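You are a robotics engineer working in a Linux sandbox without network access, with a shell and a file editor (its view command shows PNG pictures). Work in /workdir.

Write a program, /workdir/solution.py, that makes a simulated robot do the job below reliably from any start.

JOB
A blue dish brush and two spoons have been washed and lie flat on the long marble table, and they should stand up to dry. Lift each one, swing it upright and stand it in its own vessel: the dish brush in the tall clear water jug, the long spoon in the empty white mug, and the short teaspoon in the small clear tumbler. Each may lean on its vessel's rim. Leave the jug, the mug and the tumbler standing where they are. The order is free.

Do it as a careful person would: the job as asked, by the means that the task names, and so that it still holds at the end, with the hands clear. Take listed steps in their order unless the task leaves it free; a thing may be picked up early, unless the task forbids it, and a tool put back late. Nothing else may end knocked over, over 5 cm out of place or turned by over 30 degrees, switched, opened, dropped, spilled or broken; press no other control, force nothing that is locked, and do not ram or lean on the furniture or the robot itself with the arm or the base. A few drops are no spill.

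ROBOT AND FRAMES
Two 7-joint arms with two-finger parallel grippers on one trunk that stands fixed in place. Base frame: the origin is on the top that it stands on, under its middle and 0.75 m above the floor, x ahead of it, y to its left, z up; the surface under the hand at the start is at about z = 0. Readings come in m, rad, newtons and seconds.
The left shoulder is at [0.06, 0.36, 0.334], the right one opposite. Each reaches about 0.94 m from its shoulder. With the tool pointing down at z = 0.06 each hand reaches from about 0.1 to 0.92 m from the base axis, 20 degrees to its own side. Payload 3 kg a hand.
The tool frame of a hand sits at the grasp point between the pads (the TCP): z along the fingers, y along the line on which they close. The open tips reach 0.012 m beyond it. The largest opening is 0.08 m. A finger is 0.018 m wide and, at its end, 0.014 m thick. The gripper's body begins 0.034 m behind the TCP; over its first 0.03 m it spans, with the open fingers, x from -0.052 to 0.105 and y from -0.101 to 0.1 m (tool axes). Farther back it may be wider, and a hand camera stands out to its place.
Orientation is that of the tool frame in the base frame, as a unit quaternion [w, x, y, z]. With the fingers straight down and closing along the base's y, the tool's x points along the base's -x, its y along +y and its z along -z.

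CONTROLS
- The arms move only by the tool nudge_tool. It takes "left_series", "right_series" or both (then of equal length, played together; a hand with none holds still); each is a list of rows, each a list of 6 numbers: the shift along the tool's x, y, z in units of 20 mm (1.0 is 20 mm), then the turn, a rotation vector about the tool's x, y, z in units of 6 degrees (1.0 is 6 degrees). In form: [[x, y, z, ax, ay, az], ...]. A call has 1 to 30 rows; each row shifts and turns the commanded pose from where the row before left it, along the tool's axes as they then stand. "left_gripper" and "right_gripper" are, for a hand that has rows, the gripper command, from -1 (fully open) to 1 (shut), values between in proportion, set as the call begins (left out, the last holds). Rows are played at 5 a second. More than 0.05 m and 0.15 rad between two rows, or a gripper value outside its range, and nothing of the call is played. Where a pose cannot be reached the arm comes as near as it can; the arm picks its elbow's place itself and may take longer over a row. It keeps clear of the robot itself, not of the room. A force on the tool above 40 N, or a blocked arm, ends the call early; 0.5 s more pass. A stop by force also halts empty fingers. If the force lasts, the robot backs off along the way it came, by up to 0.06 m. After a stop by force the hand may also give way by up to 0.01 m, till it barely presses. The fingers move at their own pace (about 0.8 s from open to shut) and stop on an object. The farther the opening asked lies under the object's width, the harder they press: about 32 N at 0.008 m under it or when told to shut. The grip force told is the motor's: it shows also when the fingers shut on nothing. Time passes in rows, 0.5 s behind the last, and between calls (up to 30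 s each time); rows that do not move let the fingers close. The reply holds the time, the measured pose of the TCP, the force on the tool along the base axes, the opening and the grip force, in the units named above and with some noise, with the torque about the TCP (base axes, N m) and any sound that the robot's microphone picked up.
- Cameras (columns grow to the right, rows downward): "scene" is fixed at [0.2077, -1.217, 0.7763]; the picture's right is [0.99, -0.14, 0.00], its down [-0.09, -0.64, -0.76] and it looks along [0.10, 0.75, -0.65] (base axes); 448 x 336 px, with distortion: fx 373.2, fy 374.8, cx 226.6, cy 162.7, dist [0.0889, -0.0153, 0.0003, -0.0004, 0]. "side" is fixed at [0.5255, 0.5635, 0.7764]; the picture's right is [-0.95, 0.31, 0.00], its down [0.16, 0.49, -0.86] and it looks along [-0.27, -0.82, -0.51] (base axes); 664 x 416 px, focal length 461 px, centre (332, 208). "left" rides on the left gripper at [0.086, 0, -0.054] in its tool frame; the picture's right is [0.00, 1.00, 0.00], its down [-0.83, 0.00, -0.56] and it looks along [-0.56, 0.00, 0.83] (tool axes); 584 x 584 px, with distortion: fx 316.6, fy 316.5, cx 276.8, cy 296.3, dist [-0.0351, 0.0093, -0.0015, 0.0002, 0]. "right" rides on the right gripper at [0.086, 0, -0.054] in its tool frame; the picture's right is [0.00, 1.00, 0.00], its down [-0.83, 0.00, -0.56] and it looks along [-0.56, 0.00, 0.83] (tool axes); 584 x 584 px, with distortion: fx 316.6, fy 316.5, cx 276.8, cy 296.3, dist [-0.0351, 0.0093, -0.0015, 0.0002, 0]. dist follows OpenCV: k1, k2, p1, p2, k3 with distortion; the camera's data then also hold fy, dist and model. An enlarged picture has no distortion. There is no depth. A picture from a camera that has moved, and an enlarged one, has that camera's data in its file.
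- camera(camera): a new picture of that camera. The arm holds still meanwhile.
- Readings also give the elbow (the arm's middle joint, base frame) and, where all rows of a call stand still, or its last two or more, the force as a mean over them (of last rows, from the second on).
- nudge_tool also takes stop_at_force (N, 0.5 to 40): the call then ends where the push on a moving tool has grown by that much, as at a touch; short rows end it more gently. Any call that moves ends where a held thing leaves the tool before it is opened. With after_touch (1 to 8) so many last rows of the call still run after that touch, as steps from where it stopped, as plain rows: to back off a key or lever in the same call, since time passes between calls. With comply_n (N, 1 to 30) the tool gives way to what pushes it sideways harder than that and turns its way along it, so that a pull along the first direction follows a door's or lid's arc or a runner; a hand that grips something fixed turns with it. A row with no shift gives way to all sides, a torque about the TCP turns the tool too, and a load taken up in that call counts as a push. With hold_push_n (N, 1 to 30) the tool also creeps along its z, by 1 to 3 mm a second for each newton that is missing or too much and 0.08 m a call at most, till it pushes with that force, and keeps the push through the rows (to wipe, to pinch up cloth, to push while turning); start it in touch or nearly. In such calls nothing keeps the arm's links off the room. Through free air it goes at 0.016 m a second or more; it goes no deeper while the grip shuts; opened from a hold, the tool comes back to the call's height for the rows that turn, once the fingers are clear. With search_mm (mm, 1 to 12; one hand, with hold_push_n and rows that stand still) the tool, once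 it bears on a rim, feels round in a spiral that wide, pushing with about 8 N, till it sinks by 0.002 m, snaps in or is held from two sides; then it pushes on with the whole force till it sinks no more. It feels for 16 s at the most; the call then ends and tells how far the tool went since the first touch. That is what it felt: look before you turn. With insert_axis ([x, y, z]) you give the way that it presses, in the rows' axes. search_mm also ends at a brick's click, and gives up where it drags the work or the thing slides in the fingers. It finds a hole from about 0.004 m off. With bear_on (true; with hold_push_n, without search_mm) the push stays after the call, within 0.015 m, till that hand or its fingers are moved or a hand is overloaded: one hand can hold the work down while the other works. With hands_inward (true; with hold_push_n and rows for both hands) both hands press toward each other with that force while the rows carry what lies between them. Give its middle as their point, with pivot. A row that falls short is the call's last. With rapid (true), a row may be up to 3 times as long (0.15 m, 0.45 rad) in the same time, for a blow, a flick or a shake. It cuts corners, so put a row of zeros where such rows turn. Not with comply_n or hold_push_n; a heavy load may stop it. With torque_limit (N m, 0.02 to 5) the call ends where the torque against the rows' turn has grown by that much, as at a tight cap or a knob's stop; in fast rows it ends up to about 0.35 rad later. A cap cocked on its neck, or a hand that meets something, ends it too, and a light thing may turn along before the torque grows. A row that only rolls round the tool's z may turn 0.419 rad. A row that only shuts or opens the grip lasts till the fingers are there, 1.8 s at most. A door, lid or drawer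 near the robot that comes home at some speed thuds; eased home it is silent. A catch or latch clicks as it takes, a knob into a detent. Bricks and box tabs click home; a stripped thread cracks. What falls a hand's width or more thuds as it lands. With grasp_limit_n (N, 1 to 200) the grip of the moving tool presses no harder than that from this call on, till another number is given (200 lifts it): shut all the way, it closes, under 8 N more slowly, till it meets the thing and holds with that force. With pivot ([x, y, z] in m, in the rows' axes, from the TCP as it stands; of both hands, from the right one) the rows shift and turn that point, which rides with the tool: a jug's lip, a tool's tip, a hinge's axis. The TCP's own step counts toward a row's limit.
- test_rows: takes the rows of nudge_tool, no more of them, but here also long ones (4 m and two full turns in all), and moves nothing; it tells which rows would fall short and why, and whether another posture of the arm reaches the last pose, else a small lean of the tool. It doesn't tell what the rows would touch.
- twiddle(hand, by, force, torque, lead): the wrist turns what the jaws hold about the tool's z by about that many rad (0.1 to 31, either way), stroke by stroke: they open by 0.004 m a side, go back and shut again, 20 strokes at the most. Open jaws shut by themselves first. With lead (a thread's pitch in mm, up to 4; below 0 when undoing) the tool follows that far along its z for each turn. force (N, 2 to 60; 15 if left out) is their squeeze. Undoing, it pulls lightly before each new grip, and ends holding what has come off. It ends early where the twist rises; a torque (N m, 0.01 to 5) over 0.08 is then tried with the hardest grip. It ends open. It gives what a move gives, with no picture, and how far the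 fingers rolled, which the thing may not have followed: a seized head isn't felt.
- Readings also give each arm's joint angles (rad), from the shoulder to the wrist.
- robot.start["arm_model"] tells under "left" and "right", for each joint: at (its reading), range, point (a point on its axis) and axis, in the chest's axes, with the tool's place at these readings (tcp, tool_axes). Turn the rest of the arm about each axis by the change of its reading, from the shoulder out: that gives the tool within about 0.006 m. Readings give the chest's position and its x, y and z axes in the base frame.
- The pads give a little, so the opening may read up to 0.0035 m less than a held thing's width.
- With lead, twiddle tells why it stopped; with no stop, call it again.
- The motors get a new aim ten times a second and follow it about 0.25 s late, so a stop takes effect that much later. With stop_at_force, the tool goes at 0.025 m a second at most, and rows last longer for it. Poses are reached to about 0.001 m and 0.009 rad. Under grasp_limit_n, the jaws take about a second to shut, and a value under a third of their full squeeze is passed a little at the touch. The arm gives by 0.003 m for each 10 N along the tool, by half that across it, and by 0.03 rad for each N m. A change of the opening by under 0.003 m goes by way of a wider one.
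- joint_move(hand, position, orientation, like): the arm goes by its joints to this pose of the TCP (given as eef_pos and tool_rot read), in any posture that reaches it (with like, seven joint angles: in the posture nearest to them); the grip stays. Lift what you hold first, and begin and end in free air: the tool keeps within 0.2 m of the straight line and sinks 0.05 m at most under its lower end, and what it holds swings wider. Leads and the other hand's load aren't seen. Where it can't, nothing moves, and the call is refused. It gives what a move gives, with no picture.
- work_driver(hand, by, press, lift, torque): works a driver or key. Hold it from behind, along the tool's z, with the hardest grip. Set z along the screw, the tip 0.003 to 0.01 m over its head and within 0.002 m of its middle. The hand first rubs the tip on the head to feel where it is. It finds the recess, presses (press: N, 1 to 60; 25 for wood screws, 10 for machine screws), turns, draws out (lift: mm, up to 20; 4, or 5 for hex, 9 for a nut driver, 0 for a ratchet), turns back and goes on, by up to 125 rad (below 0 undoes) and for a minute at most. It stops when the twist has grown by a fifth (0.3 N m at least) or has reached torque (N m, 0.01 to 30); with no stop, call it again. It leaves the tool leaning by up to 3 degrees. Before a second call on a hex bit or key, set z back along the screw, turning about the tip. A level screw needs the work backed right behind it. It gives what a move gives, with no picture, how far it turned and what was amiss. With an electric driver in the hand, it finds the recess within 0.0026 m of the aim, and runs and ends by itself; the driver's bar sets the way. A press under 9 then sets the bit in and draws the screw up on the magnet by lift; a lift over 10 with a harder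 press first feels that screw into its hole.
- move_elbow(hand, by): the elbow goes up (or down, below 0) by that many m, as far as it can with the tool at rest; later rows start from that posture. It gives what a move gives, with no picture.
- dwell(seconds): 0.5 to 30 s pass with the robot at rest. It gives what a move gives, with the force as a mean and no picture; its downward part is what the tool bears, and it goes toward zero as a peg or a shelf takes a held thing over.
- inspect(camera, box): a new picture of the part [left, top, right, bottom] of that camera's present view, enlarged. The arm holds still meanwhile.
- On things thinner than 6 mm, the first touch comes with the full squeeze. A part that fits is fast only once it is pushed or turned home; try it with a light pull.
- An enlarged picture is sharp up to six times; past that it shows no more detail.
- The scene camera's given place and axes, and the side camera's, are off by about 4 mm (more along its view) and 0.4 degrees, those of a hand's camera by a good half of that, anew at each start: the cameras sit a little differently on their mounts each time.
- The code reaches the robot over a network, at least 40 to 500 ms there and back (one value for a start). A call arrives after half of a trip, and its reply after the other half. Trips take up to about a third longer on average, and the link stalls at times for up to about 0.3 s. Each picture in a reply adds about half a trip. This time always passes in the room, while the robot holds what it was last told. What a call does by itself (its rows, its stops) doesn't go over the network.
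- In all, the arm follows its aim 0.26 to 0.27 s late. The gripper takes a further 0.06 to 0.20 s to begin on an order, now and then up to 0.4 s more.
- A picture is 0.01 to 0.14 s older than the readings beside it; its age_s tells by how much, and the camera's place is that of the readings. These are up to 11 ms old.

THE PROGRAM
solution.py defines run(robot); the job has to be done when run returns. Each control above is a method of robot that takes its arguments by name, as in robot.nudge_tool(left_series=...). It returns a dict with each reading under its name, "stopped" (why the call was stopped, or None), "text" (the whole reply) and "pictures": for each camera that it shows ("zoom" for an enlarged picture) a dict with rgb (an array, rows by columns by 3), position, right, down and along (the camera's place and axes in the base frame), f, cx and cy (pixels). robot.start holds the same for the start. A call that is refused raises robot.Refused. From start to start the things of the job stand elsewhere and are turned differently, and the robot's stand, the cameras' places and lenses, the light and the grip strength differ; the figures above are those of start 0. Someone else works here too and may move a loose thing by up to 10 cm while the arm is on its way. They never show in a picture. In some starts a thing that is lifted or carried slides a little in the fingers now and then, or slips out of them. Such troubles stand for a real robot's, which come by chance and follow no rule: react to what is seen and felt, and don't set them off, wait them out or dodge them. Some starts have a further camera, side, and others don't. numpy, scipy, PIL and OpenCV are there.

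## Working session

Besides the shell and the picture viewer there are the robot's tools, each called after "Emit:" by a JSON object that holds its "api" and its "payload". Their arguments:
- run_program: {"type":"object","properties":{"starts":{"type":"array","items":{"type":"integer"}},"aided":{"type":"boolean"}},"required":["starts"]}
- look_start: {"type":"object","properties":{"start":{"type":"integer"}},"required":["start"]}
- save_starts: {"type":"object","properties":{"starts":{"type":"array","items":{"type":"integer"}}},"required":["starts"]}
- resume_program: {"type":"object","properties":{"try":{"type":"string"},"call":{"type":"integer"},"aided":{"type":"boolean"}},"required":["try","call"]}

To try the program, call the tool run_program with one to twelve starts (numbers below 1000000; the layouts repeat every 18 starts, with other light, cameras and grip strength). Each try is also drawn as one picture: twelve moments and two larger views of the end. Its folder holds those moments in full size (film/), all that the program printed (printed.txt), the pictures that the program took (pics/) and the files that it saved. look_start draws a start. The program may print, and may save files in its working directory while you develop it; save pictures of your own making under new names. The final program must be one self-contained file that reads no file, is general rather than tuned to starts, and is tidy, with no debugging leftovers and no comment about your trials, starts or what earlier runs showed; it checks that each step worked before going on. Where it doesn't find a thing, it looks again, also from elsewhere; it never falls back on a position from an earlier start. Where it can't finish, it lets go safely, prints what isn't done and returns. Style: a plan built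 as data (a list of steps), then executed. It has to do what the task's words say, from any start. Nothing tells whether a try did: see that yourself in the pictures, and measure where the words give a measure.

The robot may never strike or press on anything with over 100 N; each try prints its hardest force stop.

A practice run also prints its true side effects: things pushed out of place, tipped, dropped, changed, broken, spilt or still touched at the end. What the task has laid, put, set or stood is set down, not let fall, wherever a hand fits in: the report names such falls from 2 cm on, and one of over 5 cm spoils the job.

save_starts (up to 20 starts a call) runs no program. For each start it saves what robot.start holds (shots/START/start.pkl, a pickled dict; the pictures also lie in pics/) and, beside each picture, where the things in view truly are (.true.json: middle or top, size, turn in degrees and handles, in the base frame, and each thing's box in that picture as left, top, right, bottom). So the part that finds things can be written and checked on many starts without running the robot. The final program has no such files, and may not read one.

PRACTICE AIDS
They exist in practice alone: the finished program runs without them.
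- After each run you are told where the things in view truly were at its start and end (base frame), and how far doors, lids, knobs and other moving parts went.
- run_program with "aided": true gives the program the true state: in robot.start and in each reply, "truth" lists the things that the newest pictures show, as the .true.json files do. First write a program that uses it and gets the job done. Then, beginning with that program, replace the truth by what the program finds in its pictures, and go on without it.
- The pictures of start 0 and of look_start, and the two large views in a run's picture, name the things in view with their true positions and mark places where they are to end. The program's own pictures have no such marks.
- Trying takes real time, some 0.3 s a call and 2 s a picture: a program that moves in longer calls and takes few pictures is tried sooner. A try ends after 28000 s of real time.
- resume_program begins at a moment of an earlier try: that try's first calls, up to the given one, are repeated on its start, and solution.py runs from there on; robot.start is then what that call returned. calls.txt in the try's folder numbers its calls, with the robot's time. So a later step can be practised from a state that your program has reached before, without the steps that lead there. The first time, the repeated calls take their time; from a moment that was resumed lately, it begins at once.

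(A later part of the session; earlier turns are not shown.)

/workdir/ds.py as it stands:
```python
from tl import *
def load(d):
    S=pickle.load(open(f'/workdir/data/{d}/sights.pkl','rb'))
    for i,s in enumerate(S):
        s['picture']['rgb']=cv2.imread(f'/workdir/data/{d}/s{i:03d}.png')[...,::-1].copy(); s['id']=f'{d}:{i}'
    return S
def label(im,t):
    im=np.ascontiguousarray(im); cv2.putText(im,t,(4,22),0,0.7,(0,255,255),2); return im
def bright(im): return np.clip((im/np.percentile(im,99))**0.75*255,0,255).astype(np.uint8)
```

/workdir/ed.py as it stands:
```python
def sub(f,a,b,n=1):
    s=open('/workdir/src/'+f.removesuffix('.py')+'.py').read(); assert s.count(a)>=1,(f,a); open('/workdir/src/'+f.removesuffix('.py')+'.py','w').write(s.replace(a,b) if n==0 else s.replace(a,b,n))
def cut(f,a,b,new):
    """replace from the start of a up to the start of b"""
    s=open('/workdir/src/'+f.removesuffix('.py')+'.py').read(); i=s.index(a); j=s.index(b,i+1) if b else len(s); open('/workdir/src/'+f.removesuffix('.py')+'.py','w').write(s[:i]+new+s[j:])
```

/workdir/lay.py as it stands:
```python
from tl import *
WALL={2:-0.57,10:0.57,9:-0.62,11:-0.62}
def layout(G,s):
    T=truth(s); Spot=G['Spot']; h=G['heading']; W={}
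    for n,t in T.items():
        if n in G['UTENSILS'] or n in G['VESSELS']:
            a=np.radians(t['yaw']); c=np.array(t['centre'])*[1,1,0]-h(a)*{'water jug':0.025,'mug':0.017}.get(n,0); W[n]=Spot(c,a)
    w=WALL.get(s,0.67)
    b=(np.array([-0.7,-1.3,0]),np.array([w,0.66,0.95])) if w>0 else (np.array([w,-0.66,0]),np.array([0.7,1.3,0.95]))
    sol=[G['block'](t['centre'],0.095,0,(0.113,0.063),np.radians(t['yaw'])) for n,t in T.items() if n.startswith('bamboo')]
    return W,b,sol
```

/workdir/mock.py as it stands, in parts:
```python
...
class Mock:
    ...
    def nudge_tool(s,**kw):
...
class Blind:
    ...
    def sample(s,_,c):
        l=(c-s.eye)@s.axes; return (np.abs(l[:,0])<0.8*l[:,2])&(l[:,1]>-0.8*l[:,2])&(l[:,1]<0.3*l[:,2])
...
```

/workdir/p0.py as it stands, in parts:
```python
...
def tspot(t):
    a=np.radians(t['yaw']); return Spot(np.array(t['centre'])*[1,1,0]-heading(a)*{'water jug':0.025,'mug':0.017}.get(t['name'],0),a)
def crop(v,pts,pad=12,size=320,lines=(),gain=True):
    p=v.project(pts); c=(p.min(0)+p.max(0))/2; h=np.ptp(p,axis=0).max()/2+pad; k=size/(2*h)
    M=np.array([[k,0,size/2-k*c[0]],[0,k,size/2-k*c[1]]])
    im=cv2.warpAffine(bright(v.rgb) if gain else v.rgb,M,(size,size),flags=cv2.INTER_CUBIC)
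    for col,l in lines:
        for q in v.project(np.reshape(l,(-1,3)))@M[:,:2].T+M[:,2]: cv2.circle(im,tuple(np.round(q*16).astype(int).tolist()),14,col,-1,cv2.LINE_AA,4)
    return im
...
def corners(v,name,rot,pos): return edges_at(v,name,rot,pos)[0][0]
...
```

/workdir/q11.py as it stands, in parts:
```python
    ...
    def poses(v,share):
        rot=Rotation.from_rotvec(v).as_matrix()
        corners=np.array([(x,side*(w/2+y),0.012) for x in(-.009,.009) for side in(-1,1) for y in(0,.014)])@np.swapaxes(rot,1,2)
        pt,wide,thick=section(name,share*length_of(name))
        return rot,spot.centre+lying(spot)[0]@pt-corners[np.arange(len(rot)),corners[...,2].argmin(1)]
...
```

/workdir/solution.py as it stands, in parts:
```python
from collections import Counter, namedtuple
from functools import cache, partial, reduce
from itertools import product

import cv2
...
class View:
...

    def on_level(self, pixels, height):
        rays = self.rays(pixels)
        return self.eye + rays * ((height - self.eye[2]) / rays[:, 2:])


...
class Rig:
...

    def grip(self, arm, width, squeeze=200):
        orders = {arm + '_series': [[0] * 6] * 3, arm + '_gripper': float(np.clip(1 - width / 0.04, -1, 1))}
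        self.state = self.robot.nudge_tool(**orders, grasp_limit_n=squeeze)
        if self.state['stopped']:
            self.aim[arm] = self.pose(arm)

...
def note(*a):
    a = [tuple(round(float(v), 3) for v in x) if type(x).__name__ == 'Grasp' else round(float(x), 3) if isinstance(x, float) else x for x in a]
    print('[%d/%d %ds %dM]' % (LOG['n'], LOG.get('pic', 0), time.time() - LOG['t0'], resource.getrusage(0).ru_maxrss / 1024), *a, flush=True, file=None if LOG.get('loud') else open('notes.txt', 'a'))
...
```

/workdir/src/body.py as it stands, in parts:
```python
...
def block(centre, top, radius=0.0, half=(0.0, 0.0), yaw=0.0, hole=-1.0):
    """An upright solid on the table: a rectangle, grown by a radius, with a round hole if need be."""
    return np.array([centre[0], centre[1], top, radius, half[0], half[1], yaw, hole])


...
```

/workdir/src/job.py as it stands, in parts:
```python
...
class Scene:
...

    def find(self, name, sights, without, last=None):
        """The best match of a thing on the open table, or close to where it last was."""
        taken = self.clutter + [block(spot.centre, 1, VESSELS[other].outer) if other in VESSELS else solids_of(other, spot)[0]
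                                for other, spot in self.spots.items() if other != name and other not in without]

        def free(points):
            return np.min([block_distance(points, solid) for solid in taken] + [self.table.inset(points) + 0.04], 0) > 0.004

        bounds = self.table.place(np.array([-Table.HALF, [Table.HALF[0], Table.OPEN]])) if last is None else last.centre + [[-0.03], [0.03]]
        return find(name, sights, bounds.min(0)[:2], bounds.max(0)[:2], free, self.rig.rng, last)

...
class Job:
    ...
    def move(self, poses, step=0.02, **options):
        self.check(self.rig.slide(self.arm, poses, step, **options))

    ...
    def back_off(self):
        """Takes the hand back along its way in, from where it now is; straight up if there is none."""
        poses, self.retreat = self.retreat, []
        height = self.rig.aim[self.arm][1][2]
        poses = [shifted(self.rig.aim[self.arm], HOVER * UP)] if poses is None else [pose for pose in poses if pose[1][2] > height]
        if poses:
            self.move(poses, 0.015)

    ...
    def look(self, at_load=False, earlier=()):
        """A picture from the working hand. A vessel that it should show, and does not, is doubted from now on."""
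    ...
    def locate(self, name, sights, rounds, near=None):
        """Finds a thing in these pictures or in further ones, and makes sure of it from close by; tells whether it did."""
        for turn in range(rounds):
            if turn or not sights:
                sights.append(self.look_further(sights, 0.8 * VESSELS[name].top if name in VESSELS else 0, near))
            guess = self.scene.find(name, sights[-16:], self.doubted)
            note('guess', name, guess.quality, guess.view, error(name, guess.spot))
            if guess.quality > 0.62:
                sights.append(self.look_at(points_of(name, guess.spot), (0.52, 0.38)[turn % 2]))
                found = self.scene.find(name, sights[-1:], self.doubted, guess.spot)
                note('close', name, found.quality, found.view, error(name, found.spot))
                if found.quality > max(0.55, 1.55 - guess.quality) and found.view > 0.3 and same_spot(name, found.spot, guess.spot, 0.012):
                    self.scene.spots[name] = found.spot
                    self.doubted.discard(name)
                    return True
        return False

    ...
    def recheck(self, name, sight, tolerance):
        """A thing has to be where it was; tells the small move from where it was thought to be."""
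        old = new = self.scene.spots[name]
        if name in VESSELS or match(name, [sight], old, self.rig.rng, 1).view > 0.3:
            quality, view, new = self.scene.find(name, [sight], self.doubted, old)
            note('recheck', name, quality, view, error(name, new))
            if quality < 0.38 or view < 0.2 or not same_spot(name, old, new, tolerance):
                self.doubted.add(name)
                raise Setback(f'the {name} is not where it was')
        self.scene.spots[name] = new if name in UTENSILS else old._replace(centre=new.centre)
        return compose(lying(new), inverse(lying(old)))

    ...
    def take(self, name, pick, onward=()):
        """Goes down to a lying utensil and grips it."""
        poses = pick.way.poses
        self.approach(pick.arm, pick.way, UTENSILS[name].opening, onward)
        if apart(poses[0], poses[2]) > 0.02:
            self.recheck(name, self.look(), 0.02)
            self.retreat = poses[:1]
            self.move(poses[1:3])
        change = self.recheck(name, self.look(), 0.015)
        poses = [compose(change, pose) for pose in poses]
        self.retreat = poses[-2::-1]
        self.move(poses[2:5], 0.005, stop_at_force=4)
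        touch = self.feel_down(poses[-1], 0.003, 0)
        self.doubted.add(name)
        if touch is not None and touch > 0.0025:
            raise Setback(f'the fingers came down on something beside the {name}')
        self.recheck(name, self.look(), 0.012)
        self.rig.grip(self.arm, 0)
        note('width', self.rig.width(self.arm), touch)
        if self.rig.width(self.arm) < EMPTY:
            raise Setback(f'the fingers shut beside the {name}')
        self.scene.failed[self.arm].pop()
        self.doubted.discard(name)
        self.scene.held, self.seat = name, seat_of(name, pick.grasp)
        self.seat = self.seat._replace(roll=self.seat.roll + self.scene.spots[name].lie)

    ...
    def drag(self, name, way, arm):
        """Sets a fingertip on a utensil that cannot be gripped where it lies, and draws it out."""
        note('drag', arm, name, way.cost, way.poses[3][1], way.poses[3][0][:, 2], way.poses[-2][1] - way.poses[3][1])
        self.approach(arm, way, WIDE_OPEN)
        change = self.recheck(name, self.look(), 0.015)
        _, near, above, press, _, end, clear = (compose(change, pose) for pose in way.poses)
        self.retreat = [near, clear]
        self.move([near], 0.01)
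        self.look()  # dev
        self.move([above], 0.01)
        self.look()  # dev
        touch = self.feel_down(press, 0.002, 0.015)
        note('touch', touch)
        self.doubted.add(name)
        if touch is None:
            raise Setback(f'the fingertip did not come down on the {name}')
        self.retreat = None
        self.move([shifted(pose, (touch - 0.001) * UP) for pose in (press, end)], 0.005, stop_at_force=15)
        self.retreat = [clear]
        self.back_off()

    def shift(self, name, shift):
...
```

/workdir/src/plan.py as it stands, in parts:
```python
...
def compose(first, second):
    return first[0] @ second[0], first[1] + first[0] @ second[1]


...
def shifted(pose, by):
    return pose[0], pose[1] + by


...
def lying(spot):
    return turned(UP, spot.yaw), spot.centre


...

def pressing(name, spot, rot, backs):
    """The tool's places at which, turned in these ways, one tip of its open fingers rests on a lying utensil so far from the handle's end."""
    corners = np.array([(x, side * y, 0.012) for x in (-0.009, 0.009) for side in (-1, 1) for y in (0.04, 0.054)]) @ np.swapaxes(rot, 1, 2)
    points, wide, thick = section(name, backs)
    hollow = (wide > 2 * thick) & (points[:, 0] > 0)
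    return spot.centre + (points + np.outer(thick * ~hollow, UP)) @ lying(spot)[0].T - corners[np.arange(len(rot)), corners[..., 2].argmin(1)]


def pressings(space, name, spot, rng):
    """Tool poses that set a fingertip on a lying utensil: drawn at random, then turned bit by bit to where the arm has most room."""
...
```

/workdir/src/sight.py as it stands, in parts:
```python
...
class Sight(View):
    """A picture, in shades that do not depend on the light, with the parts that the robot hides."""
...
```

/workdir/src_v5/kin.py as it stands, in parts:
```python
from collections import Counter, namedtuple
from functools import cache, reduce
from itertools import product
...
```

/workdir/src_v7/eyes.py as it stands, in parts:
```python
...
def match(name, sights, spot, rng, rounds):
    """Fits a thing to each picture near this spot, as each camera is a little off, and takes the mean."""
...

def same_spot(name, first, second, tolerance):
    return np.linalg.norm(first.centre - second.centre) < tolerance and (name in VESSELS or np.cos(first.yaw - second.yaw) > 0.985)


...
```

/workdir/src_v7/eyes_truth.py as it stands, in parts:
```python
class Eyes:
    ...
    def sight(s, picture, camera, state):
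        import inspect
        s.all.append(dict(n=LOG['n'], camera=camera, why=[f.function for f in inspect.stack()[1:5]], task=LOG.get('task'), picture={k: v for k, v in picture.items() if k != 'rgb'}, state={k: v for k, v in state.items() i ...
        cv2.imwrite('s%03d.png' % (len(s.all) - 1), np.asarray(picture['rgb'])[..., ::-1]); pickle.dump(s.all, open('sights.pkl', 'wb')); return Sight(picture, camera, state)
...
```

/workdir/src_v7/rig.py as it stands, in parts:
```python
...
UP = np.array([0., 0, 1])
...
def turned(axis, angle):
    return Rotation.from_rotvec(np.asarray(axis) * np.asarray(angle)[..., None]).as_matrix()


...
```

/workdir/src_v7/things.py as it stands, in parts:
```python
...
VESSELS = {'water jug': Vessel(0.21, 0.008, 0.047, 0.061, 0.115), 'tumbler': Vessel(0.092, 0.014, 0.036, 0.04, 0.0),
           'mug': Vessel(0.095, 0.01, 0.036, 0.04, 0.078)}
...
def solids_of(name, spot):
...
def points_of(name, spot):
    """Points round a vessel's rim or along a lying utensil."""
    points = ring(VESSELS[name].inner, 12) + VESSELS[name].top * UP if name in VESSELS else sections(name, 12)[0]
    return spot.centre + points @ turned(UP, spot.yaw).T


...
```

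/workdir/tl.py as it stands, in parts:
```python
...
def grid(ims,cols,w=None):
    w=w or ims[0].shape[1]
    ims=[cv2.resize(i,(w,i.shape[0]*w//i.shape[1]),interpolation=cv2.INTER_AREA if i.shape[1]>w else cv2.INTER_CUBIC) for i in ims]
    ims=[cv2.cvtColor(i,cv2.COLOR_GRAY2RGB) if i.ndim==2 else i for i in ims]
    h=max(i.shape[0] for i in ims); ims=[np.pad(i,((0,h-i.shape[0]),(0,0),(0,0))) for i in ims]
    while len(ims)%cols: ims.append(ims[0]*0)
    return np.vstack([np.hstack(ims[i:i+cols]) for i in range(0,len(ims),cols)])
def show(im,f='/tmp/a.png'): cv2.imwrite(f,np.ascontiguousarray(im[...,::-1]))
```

```bash
cd /workdir; export OMP_NUM_THREADS=1; cat > q13.py <<'E'
from p0 import *
# q13.py data i j ... : crops round the teaspoon with mask tint and the truth outline
ims=[]
for a in sys.argv[1:]:
    if '_' in a:
        d=a; S=pickle.load(open(f'data/{d}/sights.pkl','rb')); continue
    i=int(a); s=S[i]; s['picture']['rgb']=cv2.imread(f'data/{d}/s{i:03d}.png')[...,::-1].copy(); v=Sight(s['picture'],s['camera'],s['state'])
    t=[x for x in S[i:] if 'teaspoon' in x['truth']][0]['truth']['teaspoon']; sp=tspot(t)
    m=match('teaspoon',[v],sp,rng,5)
    print(d,i,'%.2f'%np.linalg.norm(v.eye-sp.centre),'match %.2f %.2f'%m[:2],(1000*(m.spot.centre-sp.centre)@turned(UP,sp.yaw)).round(),round(np.degrees(m.spot.yaw-sp.yaw)))
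    v.rgb=np.where(v.shown[...,None]>0,v.rgb,v.rgb*np.array([1,.8,.8])).astype(np.uint8)
    ims.append(label(crop(v,points_of('teaspoon',sp),pad=25,lines=[((0,255,0),corners(v,'teaspoon',*[x[None] for x in lying(m.spot)])[::2])]),d[4:]+':'+a))
show(grid(ims,4))
E
python3 q13.py 032_145 19 20 21 24 25 26 032_163 18 22 23 24 032_181 20 21 22 23 24 25
```

```text
032_145 19 0.42 match 0.95 0.33 [0. 1. 0.] 0
032_145 20 0.23 match 0.91 0.54 [0. 1. 0.] -1
032_145 21 0.32 match 0.96 0.45 [-0.  1.  0.] -1
032_145 24 0.22 match 0.87 0.49 [1. 0. 0.] -1
032_145 25 0.20 match 0.83 0.49 [2. 1. 0.] 0
032_145 26 0.17 match 0.55 0.31 [ 0. -1.  0.] -1
032_163 18 0.31 match 0.80 0.41 [1. 3. 0.] -1
032_163 22 0.22 match 0.47 0.54 [-1. -2.  0.] -1
032_163 23 0.19 match 0.52 0.49 [ 4. -1.  0.] 1
032_163 24 0.17 match 0.42 0.31 [-1. -2.  0.] 1
032_181 20 0.26 match 0.99 0.52 [ 0. -3.  0.] -1
032_181 21 0.23 match 0.65 0.57 [-0. -5.  0.] -1
032_181 22 0.28 match 0.59 0.45 [ 3. -1.  0.] 0
032_181 23 0.22 match 0.52 0.54 [-1. -2.  0.] 1
032_181 24 0.20 match 0.44 0.39 [-2. -3.  0.] 0
032_181 25 0.17 match 0.42 0.26 [-2. -0.  0.] 0
```

View /tmp/a.png

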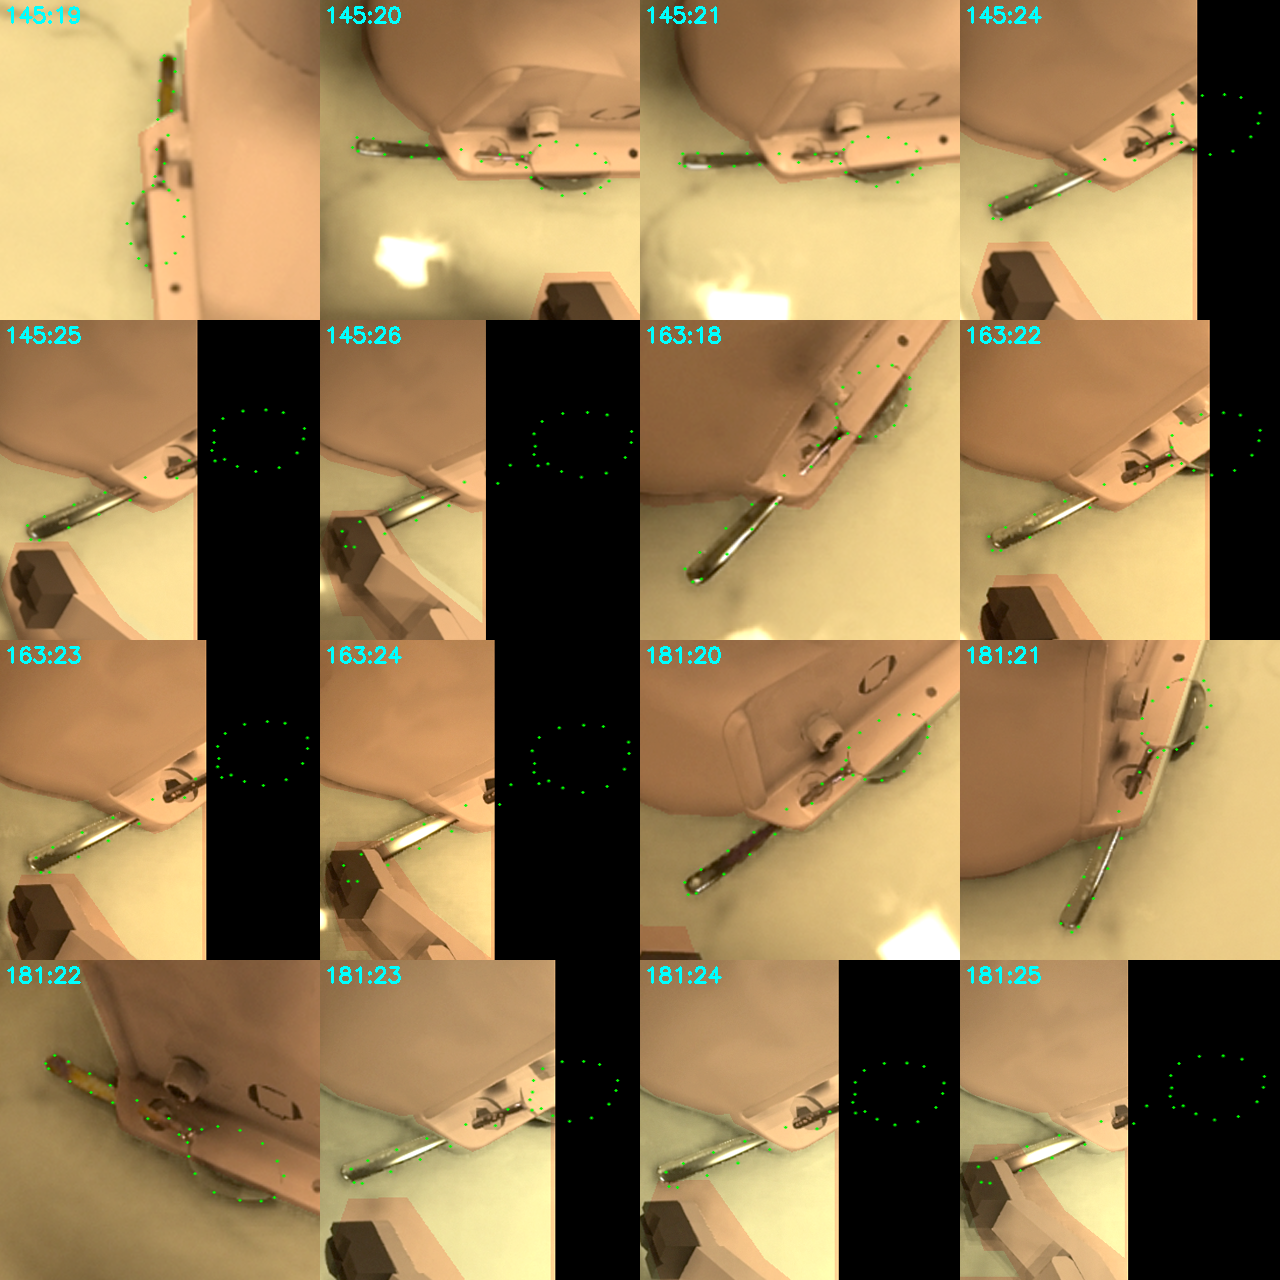

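```bash
cd /workdir; export OMP_NUM_THREADS=1; python3 q13.py 032_146 16 18 22 23 24 25 26 032_164 16 20 21 032_182 16 18 22 23 26 27
```

```text
032_146 16 0.25 match 0.93 0.44 [0. 0. 0.] 0
032_146 18 0.25 match 0.95 0.44 [2. 1. 0.] 1
032_146 22 0.27 match 0.75 0.41 [ 5. -3.  0.] -2
032_146 23 0.18 match 0.52 0.39 [-3.  3.  0.] 0
032_146 24 0.15 match 0.00 0.10 [0. 0. 0.] 0
032_146 25 0.51 match 0.88 0.78 [ 1. -0.  0.] 2
032_146 26 0.32 match 0.57 1.21 [0. 2. 0.] -1
032_164 16 0.28 match 0.98 0.40 [ 4. -1.  0.] 1
032_164 20 0.27 match 0.84 0.36 [ 2. -4.  0.] -3
032_164 21 0.18 match 0.69 0.23 [1. 1. 0.] -1
032_182 16 0.34 match 0.58 0.31 [-1.  1.  0.] 0
032_182 18 0.26 match 0.63 0.43 [4. 1. 0.] 0
032_182 22 0.30 match 0.75 0.38 [ 1. -2.  0.] -1
032_182 23 0.18 match 0.64 0.26 [ 1. -1.  0.] 0
032_182 26 0.34 match 0.98 0.39 [ 0. -3.  0.] -1
032_182 27 0.29 match 0.67 0.39 [-3.  1.  0.] -1
```

View /tmp/a.png

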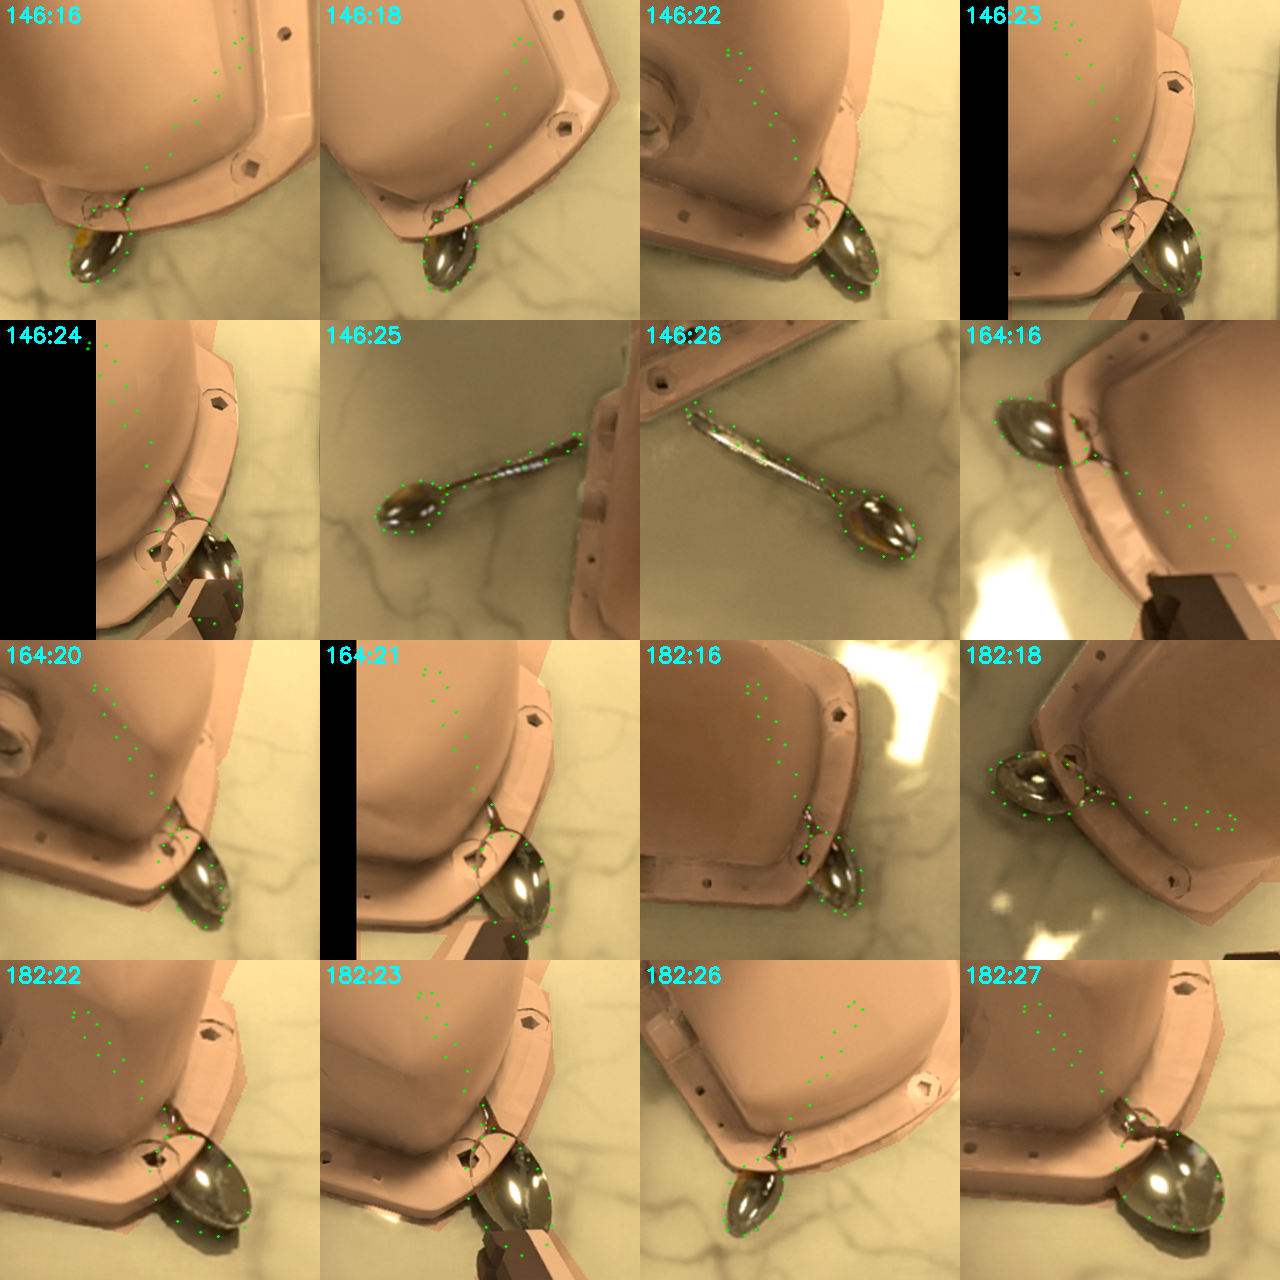

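```bash
cd /workdir; cp -r src src_v8; cat ed.py; cat mock.py | head -80; python3 - <<'E'
from ed import *
sub('eyes','''def same_spot(name, first, second, tolerance):
    return np.linalg.norm(first.centre - second.centre) < tolerance and (name in VESSELS or np.cos(first.yaw - second.yaw) > 0.985)
''','''def same_spot(name, first, second, tolerance, sight=None):
    """Whether two spots of a thing agree; of a utensil, as far as a picture shows it."""
    if name in VESSELS:
        return np.linalg.norm(first.centre - second.centre) < tolerance
    points = points_of(name, second)
    shown = sight.sample(sight.shown, points) + 0.01 if sight else np.ones(len(points))
    moved = np.linalg.norm(np.average(points - points_of(name, first), 0, shown))
    return moved < tolerance and np.cos(first.yaw - second.yaw) > np.cos(min(0.175 / shown.mean(), 0.7))
''')
sub('job','''    def find(self, name, sights, without, last=None):
        """The best match of a thing on the open table, or close to where it last was."""
        taken = self.clutter + [block(spot.centre, 1, VESSELS[other].outer) if other in VESSELS else solids_of(other, spot)[0]
                                for other, spot in self.spots.items() if other != name and other not in without]
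''','''    def find(self, name, sights, without, last=None, refuted=()):
        """The best match of a thing on the open table, or close to where it last was."""
        others = [(other, spot) for other, spot in self.spots.items() if other != name and other not in without]
        taken = self.clutter + [block(spot.centre, 1, VESSELS[other].outer) if other in VESSELS else solids_of(other, spot)[0]
                                for other, spot in [*others, *product([name], refuted)]]
''')
sub('job','''        for turn in range(rounds):
            if turn or not sights:''','''        refuted = []
        for turn in range(rounds):
            if turn or not sights:''')
sub('job','guess = self.scene.find(name, sights[-16:], self.doubted)','guess = self.scene.find(name, sights[-16:], self.doubted, refuted=refuted)')
sub('job','''same_spot(name, found.spot, guess.spot, 0.012):
                    self.scene.spots[name] = found.spot
                    self.doubted.discard(name)
                    return True
''','''same_spot(name, guess.spot, found.spot, 0.012, sights[-1]):
                    self.scene.spots[name] = found.spot
                    self.doubted.discard(name)
                    return True
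                if guess.quality < 0.75:
                    refuted.append(guess.spot)
''')
sub('job','not same_spot(name, old, new, tolerance):','not same_spot(name, old, new, tolerance, sight):')
sub('job','''        change = self.recheck(name, self.look(), 0.015)
        _, near, above, press, _, end, clear = (compose(change, pose) for pose in way.poses)
        self.retreat = [near, clear]
        self.move([near], 0.01)
        self.look()  # dev
        self.move([above], 0.01)
        self.look()  # dev
''','''        rot, pos = self.recheck(name, self.look(), 0.015)
        tip = way.poses[3][1] + lowest_tips(way.poses[3][0][None])[0]
        _, near, above, press, _, end, clear = (shifted(pose, pos + rot @ tip - tip) for pose in way.poses)
        self.retreat = [near, clear]
        self.move([near, above], 0.01)
''')
sub('job','''        self.retreat = [clear]
        self.back_off()
''','''        spot = self.scene.spots[name]
        self.scene.spots[name], self.retreat = spot._replace(centre=spot.centre + end[1] - press[1]), [clear]
        self.back_off()
''')
sub('plan','''def pressing(name, spot, rot, backs):
    """The tool's places at which, turned in these ways, one tip of its open fingers rests on a lying utensil so far from the handle's end."""
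    corners = np.array([(x, side * y, 0.012) for x in (-0.009, 0.009) for side in (-1, 1) for y in (0.04, 0.054)]) @ np.swapaxes(rot, 1, 2)
''','''def lowest_tips(rot):
    """From the TCP to the lowest corner of the open fingers, for a tool that is turned in these ways."""
    corners = np.array([(x, side * y, 0.012) for x in (-0.009, 0.009) for side in (-1, 1) for y in (0.04, 0.054)]) @ np.swapaxes(rot, 1, 2)
    return corners[np.arange(len(rot)), corners[..., 2].argmin(1)]


def pressing(name, spot, rot, backs):
    """The tool's places at which, turned in these ways, one fingertip rests on a lying utensil so far from the handle's end."""
''')
sub('plan',' - corners[np.arange(len(rot)), corners[..., 2].argmin(1)]\n\n\ndef pressings',' - lowest_tips(rot)\n\n\ndef pressings')
E
diff -r src src_v8 | head -100
```

```text
def sub(f,a,b,n=1):
    s=open('/workdir/src/'+f.removesuffix('.py')+'.py').read(); assert s.count(a)>=1,(f,a); open('/workdir/src/'+f.removesuffix('.py')+'.py','w').write(s.replace(a,b) if n==0 else s.replace(a,b,n))
def cut(f,a,b,new):
    """replace from the start of a up to the start of b"""
    s=open('/workdir/src/'+f.removesuffix('.py')+'.py').read(); i=s.index(a); j=s.index(b,i+1) if b else len(s); open('/workdir/src/'+f.removesuffix('.py')+'.py','w').write(s[:i]+new+s[j:])
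import os; os.environ['OMP_NUM_THREADS']=os.environ['OPENBLAS_NUM_THREADS']='1'
from lay import *
import sys,time,io,contextlib,traceback
G=src('kin','cam','body','rig','things','plan','room','sight','shapes','eyes','dev','job','main'); globals().update(G)
TY={0:-.08,1:-.18,2:.03,3:.22,4:.27,5:.12,6:-.18,7:.02,8:.12,9:.13,10:.22,11:.23,12:-.08,13:.02,14:.12,15:-.08,16:-.18,17:-.08}
class Mock:
    class Refused(Exception): pass
    def __init__(s,k,seed=None):
        s.start=start(k); s.st={a:b for a,b in s.start.items() if a not in('pictures','text')}; s.W=layout(G,k)[0]; s.held=None; s.n=0; s.calls={}; s.done={}
        w=WALL.get(k,0.67); s.table=Table([w-0.38*np.sign(w),TY[k]])
        if seed is not None:
            rng=np.random.default_rng(seed*100+k)
            for n in rng.choice(list(s.W),2,replace=False):
                for _ in range(200):
                    sp=Spot(s.W[n].centre+heading(rng.uniform(0,7))*rng.uniform(0.04,0.1),s.W[n].yaw+rng.uniform(-.3,.3))
                    pts=np.array([sp.centre+heading(sp.yaw)*p[0] for p in sections(n,9)[0]]) if n in UTENSILS else sp.centre[None]; r=0.02 if n in UTENSILS else VESSELS[n].outer+0.005
                    sol=[x for m in s.W if m!=n for x in solids_of(m,s.W[m])]+Eyes.boxes(None,0,s.table)+[block((0,0),1,0.045),block((.06,.36),1,0.06),block((.06,-.36),1,0.06)]
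                    if min(block_distance(pts,x).min() for x in sol)>r and s.table.inset(pts).min()>r: s.W[n]=sp;break
    def setq(s,arm,q):
        R,p=tool_pose(arm,q); s.st[arm+'_joint angles']=list(q); s.st[arm+'_eef_pos']=list(p); s.st[arm+'_tool_rot']=list(np.roll(Rotation.from_matrix(R).as_quat(),1))
    def rep(s,k,stopped=None): s.calls[k]=s.calls.get(k,0)+1; return dict(s.st,stopped=stopped,text='')
    def joint_move(s,hand,position,orientation,like): s.setq(hand,np.array(like)); return s.rep('j')
    def play(s,arm,rows,guard=False):
        q=np.array(s.st[arm+'_joint angles']); R,p=tool_pose(arm,q)
        for r in rows:
            p=p+R@np.array(r[:3])*0.02; R=R@Rotation.from_rotvec(np.array(r[3:])*np.radians(6)).as_matrix()
            q2=follow(arm,q[None],R[None],p[None])[0]
            if not slack(q2)>0: return q,'short'
            q0,q=q,q2
            if guard==3 and s.held and s.held[2]:
                n,H,_=s.held; T=compose((R,p),inverse(H)); v=HOMES[n]
                if (T[1]+T[0]@section(n,length_of(n))[0])[2]<VESSELS[v].floor-0.0005 and r[2]!=0 and (R@r[:3])[2]<-0.9*np.linalg.norm(r[:3]): return q0,'as much as was asked'
        return q,None
    def test_rows(s,**kw):
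        (k,rows),=kw.items(); return {'text':'fall short' if s.play(k[:-7],rows)[1] else ''}
    def nudge_tool(s,**kw):
        arm='left' if 'left_series' in kw else 'right'; g=kw.get(arm+'_gripper'); pose=tool_pose(arm,np.array(s.st[arm+'_joint angles']))
        if g is not None and not (g==1 and s.held):
            s.st[arm+'_grip_width']=0.04*(1-g)
            if g==1:
                for n in UTENSILS:
                    if n not in s.W: continue
                    H=compose(inverse(lying(s.W[n])),pose); pts=sections(n,100)[0]; d=np.linalg.norm(pts-H[1],axis=1)
                    if d.min()<0.034:
                        back=d.argmin()/99*length_of(n); hang=0.012<back<{'spoon':0.066,'teaspoon':0.041,'dish brush':0.033}[n] and 0.6<H[0][0,2]<0.8
                        a=np.arctan2(H[0][0,1],-H[0][1,1]) if H[0][1,1]<0 else np.arctan2(-H[0][0,1],H[0][1,1]); c=pts[d.argmin()]; T=turned(UP,-a); H=compose((T,c-T@c),H); H=(H[0],H[1]*[1,0,1])
                        s.held=[n,H,None]; s.back=back; s.canhang=hang; s.st[arm+'_grip_width']=0.01
            elif s.held:
                n,H,hung=s.held; T=compose(pose,inverse(H)); s.held=None
                if hung: s.done[n]=T; del s.W[n]
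                else: s.W[n]=Spot(T[1]*[1,1,0],np.arctan2(T[0][1,0],T[0][0,0]))
        q,why=s.play(arm,kw[arm+'_series'],kw.get('stop_at_force'))
        if s.st[arm+'_grip_width']>.07 and kw.get('stop_at_force')==3 and len(kw[arm+'_series'])>5: why='as much as was asked'; q=np.array(s.st[arm+'_joint angles'])
        if kw.get('stop_at_force')==15:
            n=min(UTENSILS,key=lambda n:np.linalg.norm(s.W[n].centre-pose[1]) if n in s.W else 9); s.W[n]=s.W[n]._replace(centre=s.W[n].centre+(tool_pose(arm,q)[1]-pose[1])*[1,1,0])
        if kw.get('stop_at_force')==6:
            n=min(['spoon','teaspoon'],key=lambda n:np.linalg.norm(s.W[n].centre-pose[1]) if n in s.W else 9); s.raked=getattr(s,'raked',None) or (n,s.W[n].centre.copy(),pose[1].copy()); d=(tool_pose(arm,q)[1]-s.raked[2])*[1,1,0]
            s.W[n]=s.W[n]._replace(centre=s.raked[1]+2.1*d)
        else: s.raked=None
        s.setq(arm,q)
        if s.held and not s.held[2] and s.canhang and s.st[arm+'_eef_pos'][2]>0.09:
            s.seat=seat_of(s.held[0],Grasp(0,s.back,np.arcsin(s.held[1][0][0,2]),1,0))
            s.held[1:]=seat_hold(s.held[0],s.seat),True
        return s.rep('n',why if why!='short' else None)
    def camera(s,camera): s.rep('c'); return {'pictures':{camera:None}}
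class Eyes:
    def boxes(s,sights,table): return [block(table.place([0.12,-0.02]),0.095,0,(0.116,0.066),np.radians(-93)),block(table.place([0.295,0.05]),0.095,0,(0.116,0.066),np.radians(-88))]
class Blind:
    eye=np.zeros(3)
    shown=None
    def __init__(s,pic,cam,st):
        if cam in OTHER: s.hand=tool_pose(cam,np.array(st[cam+'_joint angles'])); s.axes,s.eye=compose(s.hand,(CAMERA_AXES,CAMERA_PLACE))
    def sample(s,_,c):
        l=(c-s.eye)@s.axes; return (np.abs(l[:,0])<0.8*l[:,2])&(l[:,1]>-0.8*l[:,2])&(l[:,1]<0.3*l[:,2])
    def hide(s,*a): pass
def stub(r):
    G.update(Sight=Blind,find_boxes=lambda s,t:Eyes.boxes(0,0,t),find=lambda n,*a:Match(1,1,r.W.get(n)) if n in r.W else Match(0,0,None),match=lambda n,*a:Match(1,1,r.W.get(n)),standing=lambda n,*a:float(n in r.done),seat_seen=lambda *a:(r.seat,1))
_route=Space.route
def route(s,a,b,m,l,rng):
    t=time.time(); r=_route(s,a,b,m,l,rng); G['RT'].append(('+' if r else '-')+{0:'a',0.06:'b'}.get(l,'c')+('%d'%(time.time()-t) if time.time()-t>3 else '')); return r
diff -r src/eyes.py src_v8/eyes.py
71,78c71,72
< def same_spot(name, first, second, tolerance, sight=None):
<     """Whether two spots of a thing agree; of a utensil, as far as a picture shows it."""
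<     if name in VESSELS:
<         return np.linalg.norm(first.centre - second.centre) < tolerance
<     points = points_of(name, second)
<     shown = sight.sample(sight.shown, points) + 0.01 if sight else np.ones(len(points))
<     moved = np.linalg.norm(np.average(points - points_of(name, first), 0, shown))
<     return moved < tolerance and np.cos(first.yaw - second.yaw) > np.cos(min(0.175 / shown.mean(), 0.7))
---
> def same_spot(name, first, second, tolerance):
>     return np.linalg.norm(first.centre - second.centre) < tolerance and (name in VESSELS or np.cos(first.yaw - second.yaw) > 0.985)
diff -r src/job.py src_v8/job.py
24c24
<     def find(self, name, sights, without, last=None, refuted=()):
---
>     def find(self, name, sights, without, last=None):
26d25
<         others = [(other, spot) for other, spot in self.spots.items() if other != name and other not in without]
28c27
<                                 for other, spot in [*others, *product([name], refuted)]]
---
>                                 for other, spot in self.spots.items() if other != name and other not in without]
338d336
<         refuted = []
342c340
<             guess = self.scene.find(name, sights[-16:], self.doubted, refuted=refuted)
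---
>             guess = self.scene.find(name, sights[-16:], self.doubted)
348c346
<                 if found.quality > max(0.55, 1.55 - guess.quality) and found.view > 0.3 and same_spot(name, guess.spot, found.spot, 0.012, sights[-1]):
---
>                 if found.quality > max(0.55, 1.55 - guess.quality) and found.view > 0.3 and same_spot(name, found.spot, guess.spot, 0.012):
352,353d349
<                 if guess.quality < 0.75:
<                     refuted.append(guess.spot)
393c389
<             if quality < 0.38 or view < 0.2 or not same_spot(name, old, new, tolerance, sight):
---
>             if quality < 0.38 or view < 0.2 or not same_spot(name, old, new, tolerance):
459,461c455,456
<         rot, pos = self.recheck(name, self.look(), 0.015)
<         tip = way.poses[3][1] + lowest_tips(way.poses[3][0][None])[0]
<         _, near, above, press, _, end, clear = (shifted(pose, pos + rot @ tip - tip) for pose in way.poses)
---
>         change = self.recheck(name, self.look(), 0.015)
>         _, near, above, press, _, end, clear = (compose(change, pose) for pose in way.poses)
463c458,461
<         self.move([near, above], 0.01)
---
>         self.move([near], 0.01)
>         self.look()  # dev
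>         self.move([above], 0.01)
>         self.look()  # dev
471,472c469
<         spot = self.scene.spots[name]
<         self.scene.spots[name], self.retreat = spot._replace(centre=spot.centre + end[1] - press[1]), [clear]
---
>         self.retreat = [clear]
diff -r src/plan.py src_v8/plan.py
97,102d96
< def lowest_tips(rot):
<     """From the TCP to the lowest corner of the open fingers, for a tool that is turned in these ways."""
<     corners = np.array([(x, side * y, 0.012) for x in (-0.009, 0.009) for side in (-1, 1) for y in (0.04, 0.054)]) @ np.swapaxes(rot, 1, 2)
<     return corners[np.arange(len(rot)), corners[..., 2].argmin(1)]
< 
< 
104c98,99
<     """The tool's places at which, turned in these ways, one fingertip rests on a lying utensil so far from the handle's end."""
---
>     """The tool's places at which, turned in these ways, one tip of its open fingers rests on a lying utensil so far from the handle's end."""
>     corners = np.array([(x, side * y, 0.012) for x in (-0.009, 0.009) for side in (-1, 1) for y in (0.04, 0.054)]) @ np.swapaxes(rot, 1, 2)
107c102
<     return spot.centre + (points + np.outer(thick * ~hollow, UP)) @ lying(spot)[0].T - lowest_tips(rot)
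---
>     return spot.centre + (points + np.outer(thick * ~hollow, UP)) @ lying(spot)[0].T - corners[np.arange(len(rot)), corners[..., 2].argmin(1)]
```

```bash
cd /workdir; export OMP_NUM_THREADS=1; python3 - <<'E'
from ed import *
sub('kin','from functools import cache, partial, reduce','from functools import cache, reduce')
cut('cam','\n    def on_level',None,'')
sub('rig','def grip(self, arm, width, squeeze=200):','def grip(self, arm, width):')
sub('rig','self.robot.nudge_tool(**orders, grasp_limit_n=squeeze)','self.robot.nudge_tool(**orders)')
E
cat > final.py <<'E'
import re,ast,collections,sys
parts='head kin cam body rig things plan room sight shapes eyes job main'.split()
text='\n\n\n'.join(open(f'/workdir/src/{p}.py').read().strip('\n') for p in parts)+'\n'
text=text.replace('"""\n\n\nfrom coll','"""\nfrom coll',1)
lines=[l for l in text.split('\n') if not re.match(r'\s*note\(',l) and not l.endswith('# dev')]
text='\n'.join(lines); tree=ast.parse(text)
out=sys.argv[1] if len(sys.argv)>1 else '/workdir/solution.py'
open(out,'w').write(text)
words=collections.Counter(re.findall(r'[A-Za-z_]\w*',re.sub(r'(?s)""".*?"""|#[^\n]*','',text)))
for n in ast.walk(tree):
    names=[n.name] if isinstance(n,(ast.FunctionDef,ast.ClassDef)) else [n.id] if isinstance(n,ast.Name) and isinstance(n.ctx,ast.Store) else [n.attr] if isinstance(n,ast.Attribute) and isinstance(n.ctx,ast.Store) else [a.asname or a.name for a in n.names] if isinstance(n,(ast.Import,ast.ImportFrom)) else [n.arg] if isinstance(n,ast.arg) else []
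    for x in names:
        if words[x]<2 and x not in('run','__init__','_'): print('unused',x,n.lineno)
for f in ast.walk(tree):
    if isinstance(f,ast.FunctionDef):
        st={n.id for n in ast.walk(f) if isinstance(n,ast.Name) and isinstance(n.ctx,ast.Store)}|{a.arg for a in f.args.args}
        ld={n.id for n in ast.walk(f) if isinstance(n,ast.Name) and isinstance(n.ctx,ast.Load)}
        if st-ld-{'_','self'}: print('unused in',f.name,st-ld-{'_','self'})
print(len(lines),'lines, longest',max(map(len,lines)),'; over 150:',sum(len(l)>150 for l in lines)); assert 'note(' not in text and 'LOG' not in text
E
cat > src/head.py <<'E'
"""Stands a dish brush, a spoon and a teaspoon up to dry, each in its own vessel.

The things are found by fitting their outlines to pictures from the hand cameras. A utensil is gripped near its handle's
end, swung upright over its vessel, let down till it is felt to touch the floor, and left leaning on the rim. One that
lies where it cannot be gripped like that is first moved into the open. The plan is at the end of the file.
"""
E
python3 final.py /tmp/final.py; sed -n 80,200p mock.py
```

```text
unused z6 70
unused in postures {'z6'}
unused in lift {'vessel'}
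1865 lines, longest 164 ; over 150: 13
    t=time.time(); r=_route(s,a,b,m,l,rng); G['RT'].append(('+' if r else '-')+{0:'a',0.06:'b'}.get(l,'c')+('%d'%(time.time()-t) if time.time()-t>3 else '')); return r
Space.route=route
if __name__=='__main__':
    verbose='-v' in sys.argv
    for a in sys.argv[1:]:
        if a=='-v': continue
        G['RT']=[]; k,*seed=map(int,a.split(':')); r=Mock(k,*seed); stub(r); G['spy']=lambda r:r; G['find_table']=lambda s:r.table; LOG['t0']=t0=time.time(); LOG['loud']=1
        out=io.StringIO()
        with contextlib.redirect_stdout(sys.stdout if verbose else out):
            try: G['run'](r)
            except Exception: print('CRASH',traceback.format_exc()[-150:].replace(chr(10),' '))
        L=out.getvalue().split('\n'); o=out.getvalue()
        print(a,''.join(G['RT']).replace('+a+','++').replace('+a+','++'),'done',len(r.done),r.calls,'%ds'%(time.time()-t0),' | '.join(' '.join(l.split()[3:]).replace('dish brush','brush').split('Spot')[0][:52] for l in L if '] shift' in l or '] drag' in l or '] rake' in l),sorted(set(l.split('] ')[-1] for l in L if 'SETBACK' in l or 'Not done' in l)),o[o.index('CRASH'):] if 'CRASH' in o else '',flush=True)
```

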